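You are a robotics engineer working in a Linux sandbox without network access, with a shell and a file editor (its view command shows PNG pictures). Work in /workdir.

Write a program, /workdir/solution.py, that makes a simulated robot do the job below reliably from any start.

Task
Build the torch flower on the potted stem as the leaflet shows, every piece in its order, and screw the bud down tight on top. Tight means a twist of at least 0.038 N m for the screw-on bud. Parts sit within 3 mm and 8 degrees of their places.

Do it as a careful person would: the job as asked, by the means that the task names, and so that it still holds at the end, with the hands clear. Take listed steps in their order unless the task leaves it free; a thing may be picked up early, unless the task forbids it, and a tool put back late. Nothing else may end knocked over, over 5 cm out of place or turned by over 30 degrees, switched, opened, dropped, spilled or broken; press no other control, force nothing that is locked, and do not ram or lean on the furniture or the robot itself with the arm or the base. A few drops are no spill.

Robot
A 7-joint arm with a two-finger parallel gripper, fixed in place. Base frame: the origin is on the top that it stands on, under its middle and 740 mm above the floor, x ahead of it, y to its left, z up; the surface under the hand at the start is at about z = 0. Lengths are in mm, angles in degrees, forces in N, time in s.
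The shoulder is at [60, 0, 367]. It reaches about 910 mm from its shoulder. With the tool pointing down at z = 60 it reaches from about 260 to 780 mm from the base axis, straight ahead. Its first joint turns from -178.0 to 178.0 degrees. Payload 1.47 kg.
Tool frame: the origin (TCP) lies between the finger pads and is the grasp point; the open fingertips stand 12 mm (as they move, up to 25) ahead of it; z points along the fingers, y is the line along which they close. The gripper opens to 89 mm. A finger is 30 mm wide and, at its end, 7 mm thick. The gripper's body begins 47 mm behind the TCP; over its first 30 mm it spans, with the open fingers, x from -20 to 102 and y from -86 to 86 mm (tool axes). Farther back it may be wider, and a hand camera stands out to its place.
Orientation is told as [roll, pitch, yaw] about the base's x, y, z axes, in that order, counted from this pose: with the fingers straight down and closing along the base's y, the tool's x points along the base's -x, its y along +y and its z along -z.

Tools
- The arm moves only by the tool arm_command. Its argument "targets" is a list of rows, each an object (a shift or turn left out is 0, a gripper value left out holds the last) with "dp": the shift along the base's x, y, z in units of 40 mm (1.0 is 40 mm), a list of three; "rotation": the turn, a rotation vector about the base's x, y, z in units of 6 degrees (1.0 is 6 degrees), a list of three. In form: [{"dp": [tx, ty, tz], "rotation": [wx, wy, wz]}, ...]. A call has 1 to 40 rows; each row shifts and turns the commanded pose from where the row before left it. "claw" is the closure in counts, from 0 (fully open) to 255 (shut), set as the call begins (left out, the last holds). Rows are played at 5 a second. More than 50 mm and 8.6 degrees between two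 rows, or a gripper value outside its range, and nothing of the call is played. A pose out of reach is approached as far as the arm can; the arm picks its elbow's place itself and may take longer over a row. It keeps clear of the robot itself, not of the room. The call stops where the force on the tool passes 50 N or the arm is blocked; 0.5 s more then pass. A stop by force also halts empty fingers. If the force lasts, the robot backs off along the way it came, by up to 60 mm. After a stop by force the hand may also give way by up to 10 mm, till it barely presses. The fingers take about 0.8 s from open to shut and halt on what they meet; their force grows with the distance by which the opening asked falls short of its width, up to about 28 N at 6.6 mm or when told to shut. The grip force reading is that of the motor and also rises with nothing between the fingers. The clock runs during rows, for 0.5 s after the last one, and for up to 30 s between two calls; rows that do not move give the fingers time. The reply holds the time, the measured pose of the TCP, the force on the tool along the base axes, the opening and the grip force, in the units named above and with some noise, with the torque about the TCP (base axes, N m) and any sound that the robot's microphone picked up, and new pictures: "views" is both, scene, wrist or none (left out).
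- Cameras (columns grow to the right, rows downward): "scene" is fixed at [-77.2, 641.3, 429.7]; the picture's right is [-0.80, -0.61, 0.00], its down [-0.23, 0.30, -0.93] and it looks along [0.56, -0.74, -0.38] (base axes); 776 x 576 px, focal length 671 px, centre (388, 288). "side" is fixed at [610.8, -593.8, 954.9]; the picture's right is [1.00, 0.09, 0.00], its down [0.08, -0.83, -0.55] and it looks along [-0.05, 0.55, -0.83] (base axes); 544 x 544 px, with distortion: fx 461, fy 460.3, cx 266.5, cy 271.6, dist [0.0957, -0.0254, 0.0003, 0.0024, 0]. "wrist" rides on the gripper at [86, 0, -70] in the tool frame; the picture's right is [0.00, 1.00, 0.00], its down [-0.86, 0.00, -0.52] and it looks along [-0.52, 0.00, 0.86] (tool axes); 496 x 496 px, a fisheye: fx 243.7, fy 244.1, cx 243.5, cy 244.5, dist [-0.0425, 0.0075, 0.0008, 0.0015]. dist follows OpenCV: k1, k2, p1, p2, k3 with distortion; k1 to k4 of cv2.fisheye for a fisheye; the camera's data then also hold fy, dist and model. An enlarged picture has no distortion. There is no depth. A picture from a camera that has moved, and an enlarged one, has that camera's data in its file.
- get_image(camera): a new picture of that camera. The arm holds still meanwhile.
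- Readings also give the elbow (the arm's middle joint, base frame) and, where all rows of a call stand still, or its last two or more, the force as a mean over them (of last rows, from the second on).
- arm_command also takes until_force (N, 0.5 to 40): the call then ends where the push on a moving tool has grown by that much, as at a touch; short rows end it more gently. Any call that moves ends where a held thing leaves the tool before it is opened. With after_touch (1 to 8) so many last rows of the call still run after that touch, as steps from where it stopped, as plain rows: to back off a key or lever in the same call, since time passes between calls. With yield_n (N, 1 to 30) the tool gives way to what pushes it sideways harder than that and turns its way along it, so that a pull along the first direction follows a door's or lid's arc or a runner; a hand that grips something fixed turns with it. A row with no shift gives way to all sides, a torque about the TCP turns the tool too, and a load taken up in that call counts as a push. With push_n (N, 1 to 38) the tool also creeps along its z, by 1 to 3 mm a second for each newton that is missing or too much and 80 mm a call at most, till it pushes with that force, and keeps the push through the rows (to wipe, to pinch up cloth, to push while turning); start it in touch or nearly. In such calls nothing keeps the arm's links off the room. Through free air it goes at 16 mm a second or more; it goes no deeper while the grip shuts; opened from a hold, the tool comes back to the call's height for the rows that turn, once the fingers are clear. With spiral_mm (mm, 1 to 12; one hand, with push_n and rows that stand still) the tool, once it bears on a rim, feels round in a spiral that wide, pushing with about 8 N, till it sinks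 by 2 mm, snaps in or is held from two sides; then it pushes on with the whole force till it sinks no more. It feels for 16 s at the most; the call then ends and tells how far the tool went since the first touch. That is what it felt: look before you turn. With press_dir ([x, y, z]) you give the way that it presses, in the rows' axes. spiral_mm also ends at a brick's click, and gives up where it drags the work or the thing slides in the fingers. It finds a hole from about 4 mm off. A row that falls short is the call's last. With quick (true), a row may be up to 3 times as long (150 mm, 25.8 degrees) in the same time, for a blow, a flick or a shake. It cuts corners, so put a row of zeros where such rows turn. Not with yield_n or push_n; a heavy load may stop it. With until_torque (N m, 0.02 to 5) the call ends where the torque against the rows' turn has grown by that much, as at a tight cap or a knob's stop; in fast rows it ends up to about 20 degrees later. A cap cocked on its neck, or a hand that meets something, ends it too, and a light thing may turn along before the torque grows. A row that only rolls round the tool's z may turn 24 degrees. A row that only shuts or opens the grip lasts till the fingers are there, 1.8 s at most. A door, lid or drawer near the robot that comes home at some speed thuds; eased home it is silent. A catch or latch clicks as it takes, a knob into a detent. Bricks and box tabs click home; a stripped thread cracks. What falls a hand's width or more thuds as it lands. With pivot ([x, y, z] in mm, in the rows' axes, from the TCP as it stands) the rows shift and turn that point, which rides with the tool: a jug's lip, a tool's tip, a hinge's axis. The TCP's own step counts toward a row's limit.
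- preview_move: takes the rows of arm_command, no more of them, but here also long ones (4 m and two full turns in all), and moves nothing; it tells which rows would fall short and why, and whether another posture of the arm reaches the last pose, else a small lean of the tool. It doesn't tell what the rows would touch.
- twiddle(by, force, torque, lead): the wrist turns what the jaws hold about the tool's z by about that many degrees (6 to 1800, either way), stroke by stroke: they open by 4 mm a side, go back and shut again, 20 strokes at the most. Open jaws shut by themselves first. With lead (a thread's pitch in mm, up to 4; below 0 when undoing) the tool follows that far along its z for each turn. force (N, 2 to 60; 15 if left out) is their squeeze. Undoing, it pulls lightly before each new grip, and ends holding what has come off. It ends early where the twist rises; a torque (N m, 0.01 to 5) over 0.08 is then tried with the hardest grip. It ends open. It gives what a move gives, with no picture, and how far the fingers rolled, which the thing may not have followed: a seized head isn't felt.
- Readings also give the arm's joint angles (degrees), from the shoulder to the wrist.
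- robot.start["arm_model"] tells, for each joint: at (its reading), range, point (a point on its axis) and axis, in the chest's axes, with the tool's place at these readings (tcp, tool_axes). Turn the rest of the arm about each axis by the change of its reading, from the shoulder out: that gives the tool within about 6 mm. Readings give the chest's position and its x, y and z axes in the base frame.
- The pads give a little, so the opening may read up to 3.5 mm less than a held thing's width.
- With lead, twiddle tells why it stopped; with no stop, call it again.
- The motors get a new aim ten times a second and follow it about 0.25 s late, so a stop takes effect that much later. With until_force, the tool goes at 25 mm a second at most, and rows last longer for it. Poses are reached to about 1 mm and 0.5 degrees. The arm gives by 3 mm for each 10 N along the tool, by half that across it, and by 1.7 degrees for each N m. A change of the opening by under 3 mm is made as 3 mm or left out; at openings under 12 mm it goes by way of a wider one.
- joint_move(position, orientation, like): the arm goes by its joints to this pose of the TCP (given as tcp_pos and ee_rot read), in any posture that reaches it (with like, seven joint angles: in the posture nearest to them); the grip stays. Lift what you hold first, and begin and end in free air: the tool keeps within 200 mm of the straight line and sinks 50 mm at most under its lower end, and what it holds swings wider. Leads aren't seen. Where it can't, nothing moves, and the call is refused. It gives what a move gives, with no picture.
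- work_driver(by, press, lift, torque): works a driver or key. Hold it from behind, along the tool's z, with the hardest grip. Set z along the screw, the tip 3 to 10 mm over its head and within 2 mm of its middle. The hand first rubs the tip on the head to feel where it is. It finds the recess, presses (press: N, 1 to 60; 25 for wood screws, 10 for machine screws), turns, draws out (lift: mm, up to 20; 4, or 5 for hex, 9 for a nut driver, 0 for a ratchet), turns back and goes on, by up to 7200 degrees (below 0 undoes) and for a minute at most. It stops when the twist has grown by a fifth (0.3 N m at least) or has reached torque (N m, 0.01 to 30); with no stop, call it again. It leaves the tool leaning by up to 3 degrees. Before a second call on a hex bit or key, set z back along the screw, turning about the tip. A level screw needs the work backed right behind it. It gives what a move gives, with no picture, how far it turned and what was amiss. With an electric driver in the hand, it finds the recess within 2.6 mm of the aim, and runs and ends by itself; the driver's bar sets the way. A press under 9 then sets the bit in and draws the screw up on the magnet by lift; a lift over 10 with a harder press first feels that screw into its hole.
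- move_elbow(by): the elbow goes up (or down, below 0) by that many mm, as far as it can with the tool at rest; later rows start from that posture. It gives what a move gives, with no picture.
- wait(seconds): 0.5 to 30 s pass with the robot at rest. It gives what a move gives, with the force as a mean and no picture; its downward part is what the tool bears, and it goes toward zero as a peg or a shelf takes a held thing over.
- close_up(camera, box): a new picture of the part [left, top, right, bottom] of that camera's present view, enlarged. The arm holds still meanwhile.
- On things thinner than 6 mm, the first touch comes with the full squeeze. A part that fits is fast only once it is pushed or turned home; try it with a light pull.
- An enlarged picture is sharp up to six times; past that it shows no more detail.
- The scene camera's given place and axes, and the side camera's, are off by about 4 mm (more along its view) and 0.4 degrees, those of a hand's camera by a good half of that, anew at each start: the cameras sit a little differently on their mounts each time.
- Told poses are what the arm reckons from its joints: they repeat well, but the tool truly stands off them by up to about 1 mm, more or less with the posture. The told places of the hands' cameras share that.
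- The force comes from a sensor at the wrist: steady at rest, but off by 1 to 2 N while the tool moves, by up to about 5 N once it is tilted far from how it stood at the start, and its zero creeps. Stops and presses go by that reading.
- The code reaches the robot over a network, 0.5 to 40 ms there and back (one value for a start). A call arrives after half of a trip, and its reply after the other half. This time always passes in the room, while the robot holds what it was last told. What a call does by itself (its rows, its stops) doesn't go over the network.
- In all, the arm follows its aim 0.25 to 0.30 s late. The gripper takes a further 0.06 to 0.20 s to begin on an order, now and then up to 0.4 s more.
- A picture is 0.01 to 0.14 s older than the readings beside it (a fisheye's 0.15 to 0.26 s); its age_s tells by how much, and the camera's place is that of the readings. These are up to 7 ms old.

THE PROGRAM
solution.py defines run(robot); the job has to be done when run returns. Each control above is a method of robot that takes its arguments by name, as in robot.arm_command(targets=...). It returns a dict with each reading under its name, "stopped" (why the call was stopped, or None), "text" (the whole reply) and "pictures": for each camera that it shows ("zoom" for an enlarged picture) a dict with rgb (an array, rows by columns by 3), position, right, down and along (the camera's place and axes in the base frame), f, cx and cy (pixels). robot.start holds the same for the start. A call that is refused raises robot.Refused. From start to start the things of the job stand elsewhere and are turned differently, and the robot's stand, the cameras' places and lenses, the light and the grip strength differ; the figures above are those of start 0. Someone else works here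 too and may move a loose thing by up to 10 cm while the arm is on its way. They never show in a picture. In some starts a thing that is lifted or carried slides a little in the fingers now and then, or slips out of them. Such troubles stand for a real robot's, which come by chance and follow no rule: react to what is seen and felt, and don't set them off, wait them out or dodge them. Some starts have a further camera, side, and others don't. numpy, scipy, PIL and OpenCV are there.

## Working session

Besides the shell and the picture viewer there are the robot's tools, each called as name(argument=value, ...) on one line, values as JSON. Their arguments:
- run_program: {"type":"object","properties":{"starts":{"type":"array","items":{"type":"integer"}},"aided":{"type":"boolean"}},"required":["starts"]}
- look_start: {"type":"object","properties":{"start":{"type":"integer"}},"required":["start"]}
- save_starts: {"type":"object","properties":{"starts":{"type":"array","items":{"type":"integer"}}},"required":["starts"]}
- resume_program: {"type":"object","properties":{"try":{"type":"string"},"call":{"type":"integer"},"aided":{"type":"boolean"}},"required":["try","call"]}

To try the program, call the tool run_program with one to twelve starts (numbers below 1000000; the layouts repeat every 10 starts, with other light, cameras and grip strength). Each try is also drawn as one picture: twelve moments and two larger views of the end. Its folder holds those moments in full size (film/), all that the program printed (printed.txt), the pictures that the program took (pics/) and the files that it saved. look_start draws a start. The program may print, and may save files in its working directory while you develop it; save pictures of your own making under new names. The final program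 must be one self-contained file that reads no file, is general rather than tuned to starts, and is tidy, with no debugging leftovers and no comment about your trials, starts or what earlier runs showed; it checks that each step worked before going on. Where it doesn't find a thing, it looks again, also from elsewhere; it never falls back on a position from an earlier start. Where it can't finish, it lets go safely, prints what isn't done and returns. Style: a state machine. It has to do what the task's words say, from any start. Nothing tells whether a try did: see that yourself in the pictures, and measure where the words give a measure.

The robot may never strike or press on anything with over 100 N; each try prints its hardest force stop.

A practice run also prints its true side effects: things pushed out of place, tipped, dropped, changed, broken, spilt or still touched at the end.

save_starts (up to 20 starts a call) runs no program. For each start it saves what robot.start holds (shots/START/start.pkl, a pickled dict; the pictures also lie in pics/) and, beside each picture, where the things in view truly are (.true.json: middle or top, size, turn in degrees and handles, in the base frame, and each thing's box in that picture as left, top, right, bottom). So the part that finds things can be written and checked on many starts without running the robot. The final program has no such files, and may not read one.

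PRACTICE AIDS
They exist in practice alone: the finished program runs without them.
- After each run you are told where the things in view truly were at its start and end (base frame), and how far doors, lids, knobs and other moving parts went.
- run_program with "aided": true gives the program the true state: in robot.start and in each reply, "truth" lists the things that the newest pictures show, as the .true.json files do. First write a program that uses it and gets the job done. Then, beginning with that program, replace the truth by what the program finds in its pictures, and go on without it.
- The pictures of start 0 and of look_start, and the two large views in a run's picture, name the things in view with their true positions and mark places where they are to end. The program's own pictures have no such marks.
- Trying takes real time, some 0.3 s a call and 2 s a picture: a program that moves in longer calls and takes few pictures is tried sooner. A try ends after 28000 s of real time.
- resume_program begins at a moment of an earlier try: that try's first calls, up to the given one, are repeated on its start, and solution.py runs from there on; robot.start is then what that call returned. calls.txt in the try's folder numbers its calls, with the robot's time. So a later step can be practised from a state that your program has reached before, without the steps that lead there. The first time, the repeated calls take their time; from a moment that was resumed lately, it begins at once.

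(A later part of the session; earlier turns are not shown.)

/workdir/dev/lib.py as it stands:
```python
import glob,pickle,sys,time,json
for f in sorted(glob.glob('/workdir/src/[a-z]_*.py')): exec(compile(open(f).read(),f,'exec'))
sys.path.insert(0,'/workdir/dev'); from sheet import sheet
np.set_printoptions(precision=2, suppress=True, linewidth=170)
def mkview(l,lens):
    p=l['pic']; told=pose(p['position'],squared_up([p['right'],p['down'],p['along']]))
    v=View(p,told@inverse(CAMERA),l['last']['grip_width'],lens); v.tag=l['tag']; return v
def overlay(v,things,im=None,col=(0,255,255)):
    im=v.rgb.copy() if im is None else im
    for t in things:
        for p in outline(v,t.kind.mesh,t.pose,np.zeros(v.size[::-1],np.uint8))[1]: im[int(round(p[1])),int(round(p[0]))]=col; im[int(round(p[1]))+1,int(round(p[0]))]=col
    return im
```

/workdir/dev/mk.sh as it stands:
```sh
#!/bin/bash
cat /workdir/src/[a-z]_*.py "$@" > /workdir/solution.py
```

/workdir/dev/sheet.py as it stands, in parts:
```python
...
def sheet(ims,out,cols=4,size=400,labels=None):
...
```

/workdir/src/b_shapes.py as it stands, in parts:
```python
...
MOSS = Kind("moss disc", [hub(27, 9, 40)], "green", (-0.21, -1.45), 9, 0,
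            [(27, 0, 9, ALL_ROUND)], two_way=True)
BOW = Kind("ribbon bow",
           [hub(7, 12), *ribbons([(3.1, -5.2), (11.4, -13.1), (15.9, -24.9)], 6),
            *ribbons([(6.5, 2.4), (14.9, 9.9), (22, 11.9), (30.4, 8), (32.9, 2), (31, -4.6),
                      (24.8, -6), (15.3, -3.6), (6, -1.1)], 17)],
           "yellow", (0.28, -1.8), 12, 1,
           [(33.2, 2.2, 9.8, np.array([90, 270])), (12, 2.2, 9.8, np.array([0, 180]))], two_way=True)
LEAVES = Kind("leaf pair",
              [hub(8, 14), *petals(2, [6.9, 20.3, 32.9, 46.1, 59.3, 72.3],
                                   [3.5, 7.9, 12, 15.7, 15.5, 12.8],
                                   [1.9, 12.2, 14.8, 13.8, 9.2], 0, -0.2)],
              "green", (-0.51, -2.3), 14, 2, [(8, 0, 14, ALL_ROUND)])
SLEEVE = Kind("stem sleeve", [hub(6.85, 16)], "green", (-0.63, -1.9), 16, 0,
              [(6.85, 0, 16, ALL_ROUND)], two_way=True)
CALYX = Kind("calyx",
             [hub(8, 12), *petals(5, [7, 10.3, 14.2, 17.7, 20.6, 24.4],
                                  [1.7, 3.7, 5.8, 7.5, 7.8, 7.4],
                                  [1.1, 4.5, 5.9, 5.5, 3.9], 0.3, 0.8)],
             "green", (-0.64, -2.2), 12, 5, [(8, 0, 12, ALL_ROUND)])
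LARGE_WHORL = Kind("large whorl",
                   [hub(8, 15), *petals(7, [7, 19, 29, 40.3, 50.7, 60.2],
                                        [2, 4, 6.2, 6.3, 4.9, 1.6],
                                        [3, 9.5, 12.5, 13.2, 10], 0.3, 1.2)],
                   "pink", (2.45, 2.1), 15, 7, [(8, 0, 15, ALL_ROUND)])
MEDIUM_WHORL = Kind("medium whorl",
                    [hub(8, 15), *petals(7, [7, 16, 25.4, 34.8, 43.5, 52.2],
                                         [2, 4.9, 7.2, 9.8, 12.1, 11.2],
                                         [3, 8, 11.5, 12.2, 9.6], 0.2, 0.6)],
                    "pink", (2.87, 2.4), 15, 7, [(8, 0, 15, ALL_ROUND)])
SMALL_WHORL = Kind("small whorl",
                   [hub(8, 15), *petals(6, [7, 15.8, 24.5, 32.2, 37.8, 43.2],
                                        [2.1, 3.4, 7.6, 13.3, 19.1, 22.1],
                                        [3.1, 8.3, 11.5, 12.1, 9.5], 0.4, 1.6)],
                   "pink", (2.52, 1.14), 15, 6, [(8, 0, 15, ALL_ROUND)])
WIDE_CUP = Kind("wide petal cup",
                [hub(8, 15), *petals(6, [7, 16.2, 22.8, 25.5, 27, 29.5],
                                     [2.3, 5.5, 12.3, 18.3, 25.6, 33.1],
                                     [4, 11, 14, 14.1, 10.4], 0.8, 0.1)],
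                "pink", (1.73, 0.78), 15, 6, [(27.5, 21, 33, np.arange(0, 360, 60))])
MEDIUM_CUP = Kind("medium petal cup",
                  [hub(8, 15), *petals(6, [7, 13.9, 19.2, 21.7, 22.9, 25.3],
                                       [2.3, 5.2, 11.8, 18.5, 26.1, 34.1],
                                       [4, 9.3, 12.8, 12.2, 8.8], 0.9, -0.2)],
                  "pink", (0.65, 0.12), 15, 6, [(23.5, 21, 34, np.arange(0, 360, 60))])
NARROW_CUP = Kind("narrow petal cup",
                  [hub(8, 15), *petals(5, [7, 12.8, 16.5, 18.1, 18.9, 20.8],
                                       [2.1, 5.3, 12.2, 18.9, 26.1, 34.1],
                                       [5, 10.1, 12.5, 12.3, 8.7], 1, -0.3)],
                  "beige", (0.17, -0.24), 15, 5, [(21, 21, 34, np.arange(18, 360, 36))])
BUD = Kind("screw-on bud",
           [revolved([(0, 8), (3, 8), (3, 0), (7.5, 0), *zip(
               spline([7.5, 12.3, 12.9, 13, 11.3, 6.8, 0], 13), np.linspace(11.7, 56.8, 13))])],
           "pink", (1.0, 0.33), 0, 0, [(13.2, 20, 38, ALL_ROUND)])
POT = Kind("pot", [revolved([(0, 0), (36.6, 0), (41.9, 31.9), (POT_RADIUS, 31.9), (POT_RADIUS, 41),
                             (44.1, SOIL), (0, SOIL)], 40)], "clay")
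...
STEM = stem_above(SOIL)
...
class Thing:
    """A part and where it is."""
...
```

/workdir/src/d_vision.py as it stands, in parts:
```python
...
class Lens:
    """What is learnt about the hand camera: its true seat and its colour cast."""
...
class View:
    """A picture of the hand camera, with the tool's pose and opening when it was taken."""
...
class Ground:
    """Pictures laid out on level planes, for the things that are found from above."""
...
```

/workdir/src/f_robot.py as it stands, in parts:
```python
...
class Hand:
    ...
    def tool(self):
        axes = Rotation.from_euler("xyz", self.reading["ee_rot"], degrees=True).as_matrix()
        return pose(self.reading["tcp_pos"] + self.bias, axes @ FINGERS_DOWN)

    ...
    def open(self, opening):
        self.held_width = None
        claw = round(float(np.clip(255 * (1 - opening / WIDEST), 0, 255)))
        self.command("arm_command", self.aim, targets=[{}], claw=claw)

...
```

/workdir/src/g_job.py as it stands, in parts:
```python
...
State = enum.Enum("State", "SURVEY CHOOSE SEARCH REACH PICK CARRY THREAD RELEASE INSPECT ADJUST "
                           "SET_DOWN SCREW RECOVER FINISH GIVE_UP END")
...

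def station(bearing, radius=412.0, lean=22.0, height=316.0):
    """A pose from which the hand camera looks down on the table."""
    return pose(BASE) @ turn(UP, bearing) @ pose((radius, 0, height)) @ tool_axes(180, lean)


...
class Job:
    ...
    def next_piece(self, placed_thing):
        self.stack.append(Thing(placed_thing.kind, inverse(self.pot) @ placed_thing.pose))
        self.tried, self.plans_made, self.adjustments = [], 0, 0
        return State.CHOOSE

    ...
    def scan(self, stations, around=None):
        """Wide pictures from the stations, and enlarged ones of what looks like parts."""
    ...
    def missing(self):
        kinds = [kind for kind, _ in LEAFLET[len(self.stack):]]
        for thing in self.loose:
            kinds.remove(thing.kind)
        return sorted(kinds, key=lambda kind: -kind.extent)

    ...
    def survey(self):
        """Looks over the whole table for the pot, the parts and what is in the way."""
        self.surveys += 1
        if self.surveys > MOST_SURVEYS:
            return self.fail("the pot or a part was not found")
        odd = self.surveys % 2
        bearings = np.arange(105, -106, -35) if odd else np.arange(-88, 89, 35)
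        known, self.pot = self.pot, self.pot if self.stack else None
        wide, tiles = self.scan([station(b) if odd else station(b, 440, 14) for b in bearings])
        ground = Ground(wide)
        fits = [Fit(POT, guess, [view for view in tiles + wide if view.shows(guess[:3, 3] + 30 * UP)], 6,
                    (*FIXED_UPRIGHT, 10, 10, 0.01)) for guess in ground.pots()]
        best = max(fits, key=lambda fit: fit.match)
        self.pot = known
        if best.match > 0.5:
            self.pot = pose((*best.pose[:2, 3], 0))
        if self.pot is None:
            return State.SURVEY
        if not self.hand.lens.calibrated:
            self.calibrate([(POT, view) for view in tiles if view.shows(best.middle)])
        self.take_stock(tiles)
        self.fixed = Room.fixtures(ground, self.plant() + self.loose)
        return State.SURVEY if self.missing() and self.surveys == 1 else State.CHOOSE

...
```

```bash
cd /workdir && cat >> dev/lib.py <<'EOF'
KINDS={k.name:k for k in [MOSS,BOW,LEAVES,SLEEVE,CALYX,LARGE_WHORL,MEDIUM_WHORL,SMALL_WHORL,WIDE_CUP,MEDIUM_CUP,NARROW_CUP,BUD,POT,STEM]}
class Log:
    def __init__(s,name):
        d=glob.glob(f'/workdir/runs/{name}*')[-1]; s.d=pickle.load(open(d+'/log.pkl','rb')); s.lens=Lens(); s.lens.seat=s.d['seat']; s.lens.cast=s.d['cast']; s.c={}
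        s.n=len(s.d['views']); s.fits=s.d['fits']
    def __getitem__(s,i):
        if i not in s.c:
            r=s.d['views'][i]; v=View({**r['pic'],'rgb':cv2.imdecode(r['pic']['rgb'],1)},r['tool'],r['opening'],s.lens); v.id=i; v.truth=r['truth']; v.state=r['state']; s.c[i]=v
        return s.c[i]
    def wide(s,i): return s.d['views'][i]['pic'].get('model')=='fisheye'
    def showfits(s,ids,out='/workdir/v/a.png',cols=4,size=400):
        ims=[];lab=[]
        for i in ids:
            f=s.fits[i]
            for j in f['views']:
                k=KINDS[f['kind']]
                im=overlay(s[j],[Thing(k,f['guess'])],col=(0,0,255)); ims.append(overlay(s[j],[Thing(k,f['pose'])],im)); lab.append(f"#{i} v{j} {f['kind']} {f['match']:.2f}")
        sheet(ims,out,cols,size,lab)
EOF
cat > dev/t20.py <<'EOF'
exec(open('/workdir/dev/lib.py').read())
L=Log(sys.argv[1]); print(L.n)
W=[i for i in range(L.n) if L.wide(i)][1:8]; print(W)
sheet([L[i].rgb for i in W[1:7]],'/workdir/v/a.png',3,496,W[1:7])
for t in L[W[3]].truth: print(t['name'],t['centre'],t['tilt'])
EOF
python dev/t20.py 010_start37
```

```text
202
[1, 5, 10, 17, 24, 31, 36]
weighted stem pot [502.0, -104.0, 118.0] 0
moss disc [191.0, 83.0, 23.0] 0
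ribbon bow [332.0, 288.0, 10.0] 90
leaf pair [309.0, 252.0, 26.0] 0
stem sleeve [198.0, 175.0, 26.0] 0
leaf pair [277.0, 195.0, 26.0] 0
stem sleeve [180.0, 206.0, 8.0] 0
calyx [339.0, -5.0, 24.0] 0
large whorl [804.0, -223.0, 26.0] 0
medium whorl [706.0, -123.0, 26.0] 0
small whorl [697.0, -378.0, 29.0] 0
wide petal cup [597.0, -166.0, 35.0] 0
medium petal cup [534.0, -262.0, 35.0] 0
narrow petal cup [593.0, -406.0, 17.0] 0
screw-on bud [455.0, 99.0, 12.0] 97
greenery board [292.0, 141.0, 13.0] 0
```

View /workdir/v/a.png

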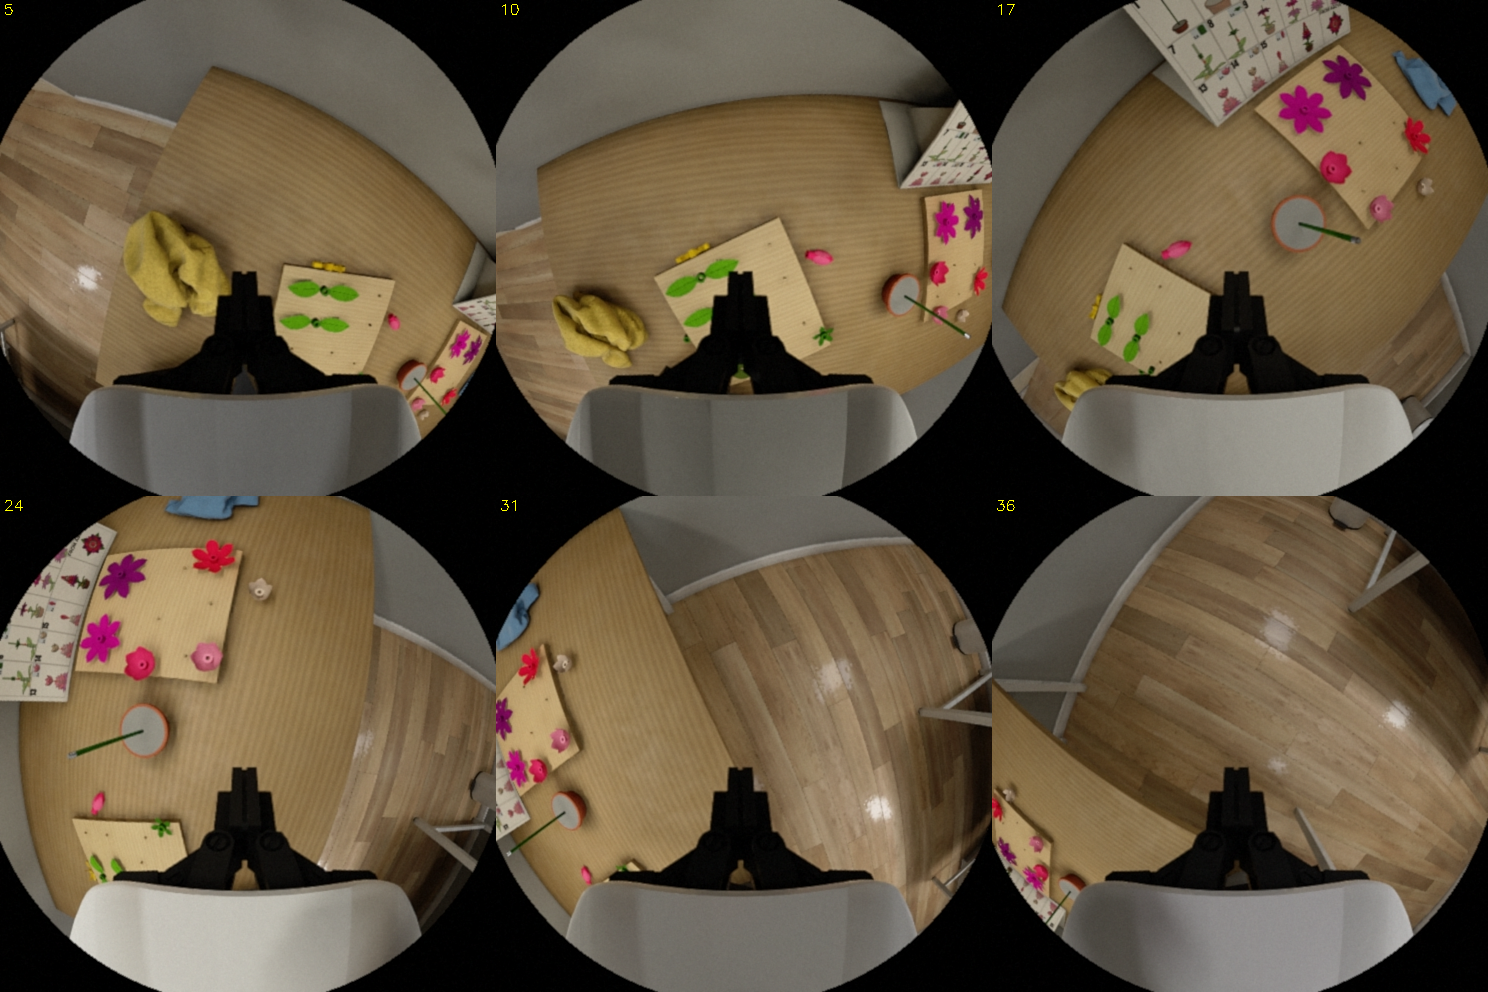

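```bash
cd /workdir && cat dev/t10.py | head -40; ls dev; python - <<'EOF'
exec(open('/workdir/dev/lib.py').read())
d=pickle.load(open(glob.glob('/workdir/runs/009_start27/*.pkl')[0],'rb'))
print(type(d), len(d))
L=d if isinstance(d,list) else d['log']
for l in L:
    if l['pic'].get('model')=='fisheye':
        v=mkview(l,Lens()); print(l['tag'], v.tool[:3,3], v.tool[:3,2], v.opening, v.eye)
L=Log('010_start37')
for i in [1,5,10,17]: v=L[i]; print(v.tool[:3,3], v.tool[:3,2], v.opening, v.eye)
EOF
```

```text
exec(open('/workdir/dev/lib.py').read())
for s in map(int,sys.argv[1:]):
    D=pickle.load(open(f'runs/009_start{s}/log.pkl','rb')); lens=Lens(); V=[mkview(l,lens) for l in D['log']]
    S=[v for v in V if v.tag=='survey']; T=[v for v in V if v.tag=='tile']
    c=np.concatenate([v.chroma()[(v.colour('wood')*v.unhidden())>.5] for v in S]); lens.cast=np.median(c,0)-WOOD
    for v in S: v.maps.clear()
    t0=time.time(); G=Ground(S); tp=[t for t in D['known'] if 'pot' in t['name']][0]
    fs=[Fit(POT,p,[v for v in T if v.shows(p[:3,3]+[0,0,30])],5,(.01,.01,.01,10,10,.01)) for p in G.pots()]; f=max(fs,key=lambda f:f.match)
    pot2,q=calibrate(lens,f.pose,[(STEM if v.tag=='tip' else POT,v) for v in V if v.tag in('tip','pot')][:6]+[(POT,v) for v in T if v.shows(f.middle)])
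    print(s,'pot',np.array([f.match for f in fs]),pot2[:2,3]-tp['centre'][:2],'yaw',tp['yaw'],round(q,2),lens.cast,'t',round(time.time()-t0,1)); t0=time.time()
    B=G.boards()
    things=[Thing(POT,pot2),Thing(STEM,pot2)]; out=[]
    for k in sorted([k for k,_ in LEAFLET],key=lambda k:-k.extent):
        t0=time.time(); f=find_part(k,T,things)
        if f is None: out.append(f'{k.name} MISSING'); continue
        things.append(f); t=min([t for t in D['known'] if t['name']==k.name],key=lambda t:norm(t['centre']-f.middle))
        ti=tilt(f.pose); et=min(abs(ti-t['tilt']),abs(180-ti-t['tilt'])) if k.two_way else abs(ti-t['tilt']); e=norm(t['centre']-f.middle)
        out.append(f"{k.name[:8]} {f.match:.2f}"+(f" e{e:.0f}/{et:.0f}" if e>4.5 or et>3 else '')+(f' {time.time()-t0:.0f}s' if time.time()-t0>2.5 else ''))
    print('  ','; '.join(out),flush=True)
    pickle.dump((G.furniture(),B,[(t.kind.name,t.pose) for t in things]),open(f'dev/scene{s}.pkl','wb'))
base.py
core0.py
dbg.py
e1.py
e2.py
e3.py
e4.py
e5.py
e6.py
e7.py
fit.pkl
fit.py
lib.py
mk.sh
scene20.pkl
scene21.pkl
scene22.pkl
scene23.pkl
scene24.pkl
scene25.pkl
scene26.pkl
scene27.pkl
scene28.pkl
scene29.pkl
shapes0.py
sheet.py
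t0.py
t1.py
t10.py
t11.py
t12.py
t13.py
t14.py
t2.py
t20.py
t3.py
t4.py
t5.py
t6.py
t7.py
t8.py
t9.py
<class 'dict'> 3
survey [-11.46 405.09 315.96] [-0.09  0.51 -0.86] 88.8 [-18.1 441.6 420.3]
survey [265.71 356.03 316.05] [ 0.26  0.44 -0.86] 88.8 [284.4 388.7 420.2]
survey [446.68 140.32 316.03] [ 0.48  0.17 -0.86] 88.8 [481.9 153.4 420.2]
survey [ 447.43 -141.45  315.68] [ 0.48 -0.18 -0.86] 88.8 [ 482.7 -154.   419.9]
survey [ 265.97 -357.72  315.84] [ 0.26 -0.44 -0.86] 88.8 [ 284.9 -390.2  420. ]
survey [ -11.36 -406.59  315.63] [-0.09 -0.51 -0.86] 88.8 [ -17.4 -443.4  419.9]
[-46.62 398.34 315.95] [-0.1   0.36 -0.93] 0.0 [-61.9  450.68 418.16]
[200.99 387.45 315.89] [ 0.13  0.35 -0.93] 0.0 [218.55 439.34 417.95]
[397.97 236.97 315.86] [ 0.31  0.21 -0.93] 0.0 [442.21 269.53 417.85]
[471.98  -0.36 315.87] [ 0.38 -0.   -0.93] 0.0 [526.32   0.84 418.16]
```

```bash
cd /workdir && python - <<'EOF'
import re
p='src/g_job.py'; s=open(p).read()
old=s[s.index("        odd = self.surveys % 2"):s.index("        ground = Ground(wide)")]
new='''        side = 1 if self.surveys % 2 else -1
        outer = [station(side * b, 412, 28) for b in np.arange(105, -106, -35) - 9 * (self.surveys // 2 % 2)]
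        inner = [station(side * b, 385, 6) for b in np.arange(-88, 89, 44) + 7 * (self.surveys % 3 - 1)]
        known, self.pot = self.pot, self.pot if self.stack else None
        wide, tiles = self.scan(outer + inner)
'''
s=s.replace(old,new)
s=s.replace("        return State.SURVEY if self.missing() and self.surveys == 1 else State.CHOOSE","        return State.CHOOSE")
s=s.replace("def station(bearing, radius=412.0, lean=22.0, height=316.0):","def station(bearing, radius, lean, height=316.0):")
open(p,'w').write(s)
EOF
bash dev/mk.sh dev/dbg.py && python -c "import solution"
```

```text
(no output)
```

run_program(starts=[33], aided=true)

```text
start 33: the program ran to its end; ended at 1587 s after 1443 calls; force stops 0; side effects: none; picture: runs/011_start33/film.png
truly, at the start (base frame, mm): weighted stem pot middle [276.0, -383.0, 118.0], turned -162.0 degrees; moss disc middle [226.0, -90.0, 23.0], turned -78.0 degrees; ribbon bow middle [259.0, -240.0, 24.0], turned 154.0 degrees; leaf pair middle [452.0, 20.0, 25.0], turned 51.0 degrees; stem sleeve middle [484.0, -233.0, 8.0], turned 33.0 degrees; leaf pair middle [414.0, -122.0, 26.0], turned 50.0 degrees; stem sleeve middle [347.0, -248.0, 26.0], turned 31.0 degrees; calyx middle [311.0, -157.0, 24.0], turned -78.0 degrees; large whorl middle [418.0, -726.0, 26.0], turned -90.0 degrees; medium whorl middle [423.0, -585.0, 26.0], turned -90.0 degrees; small whorl middle [263.0, -758.0, 29.0], turned -81.0 degrees; wide petal cup middle [320.0, -576.0, 35.0], turned 56.0 degrees; medium petal cup middle [241.0, -582.0, 35.0], turned -87.0 degrees; narrow petal cup middle [129.0, -694.0, 17.0], turned -135.0 degrees; screw-on bud middle [309.0, 23.0, 12.0], turned 123.0 degrees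; greenery board middle [336.0, -129.0, 13.0], turned -78.0 degrees
truly, at the end (base frame, mm): weighted stem pot middle [277.0, -382.0, 118.0], turned -163.0 degrees; moss disc middle [278.0, -383.0, 46.0], turned 137.0 degrees; ribbon bow middle [278.0, -379.0, 57.0], turned -15.0 degrees; leaf pair middle [278.0, -382.0, 101.0], turned 75.0 degrees; stem sleeve middle [277.0, -382.0, 114.0], turned 104.0 degrees; leaf pair middle [277.0, -382.0, 71.0], turned -20.0 degrees; stem sleeve middle [278.0, -382.0, 85.0], turned 9.0 degrees; calyx middle [280.0, -382.0, 128.0], turned -10.0 degrees; large whorl middle [281.0, -381.0, 142.0], turned 15.0 degrees; medium whorl middle [280.0, -381.0, 157.0], turned 40.0 degrees; small whorl middle [277.0, -382.0, 176.0], turned 21.0 degrees; wide petal cup middle [268.0, -360.0, 197.0], turned -178.0 degrees; medium petal cup middle [346.0, -270.0, 19.0], turned -142.0 degrees; narrow petal cup middle [129.0, -694.0, 17.0], turned -135.0 degrees; screw-on bud middle [309.0, 23.0, 12.0], turned 123.0 degrees; greenery board middle [336.0, -129.0, 13.0], turned -78.0 degrees
Not done: medium petal cup, narrow petal cup, screw-on bud. Stopped at the medium petal cup: the pot or a part was not found.
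0:survey choose reach pick carry thread release inspect; 1:choose reach pick search choose reach pick set_down SLIPPED search choose search survey choose reach pick carry thread release inspect; 2:choose reach pick carry thread set_down search choose reach pick carry set_down survey choose reach pick carry thread release inspect adjust release inspect adjust release inspect adjust release inspect; 5:choose reach search choose reach pick carry thread release inspect; 6:choose reach pick carry thread release inspect adjust release inspect adjust release inspect adjust release inspect; 8:choose reach pick carry set_down survey choose reach pick carry set_down survey choose reach pick carry thread release inspect; 9:choose reach pick carry set_down survey choose reach pick carry thread release inspect; 10:choose reach pick carry thread release inspect search choose search survey choose reach pick carry thread release inspect adjust inspect adjust inspect; 11:choose reach pick carry BLOCKED recover SLIPPED search choose search survey give_up finish
```

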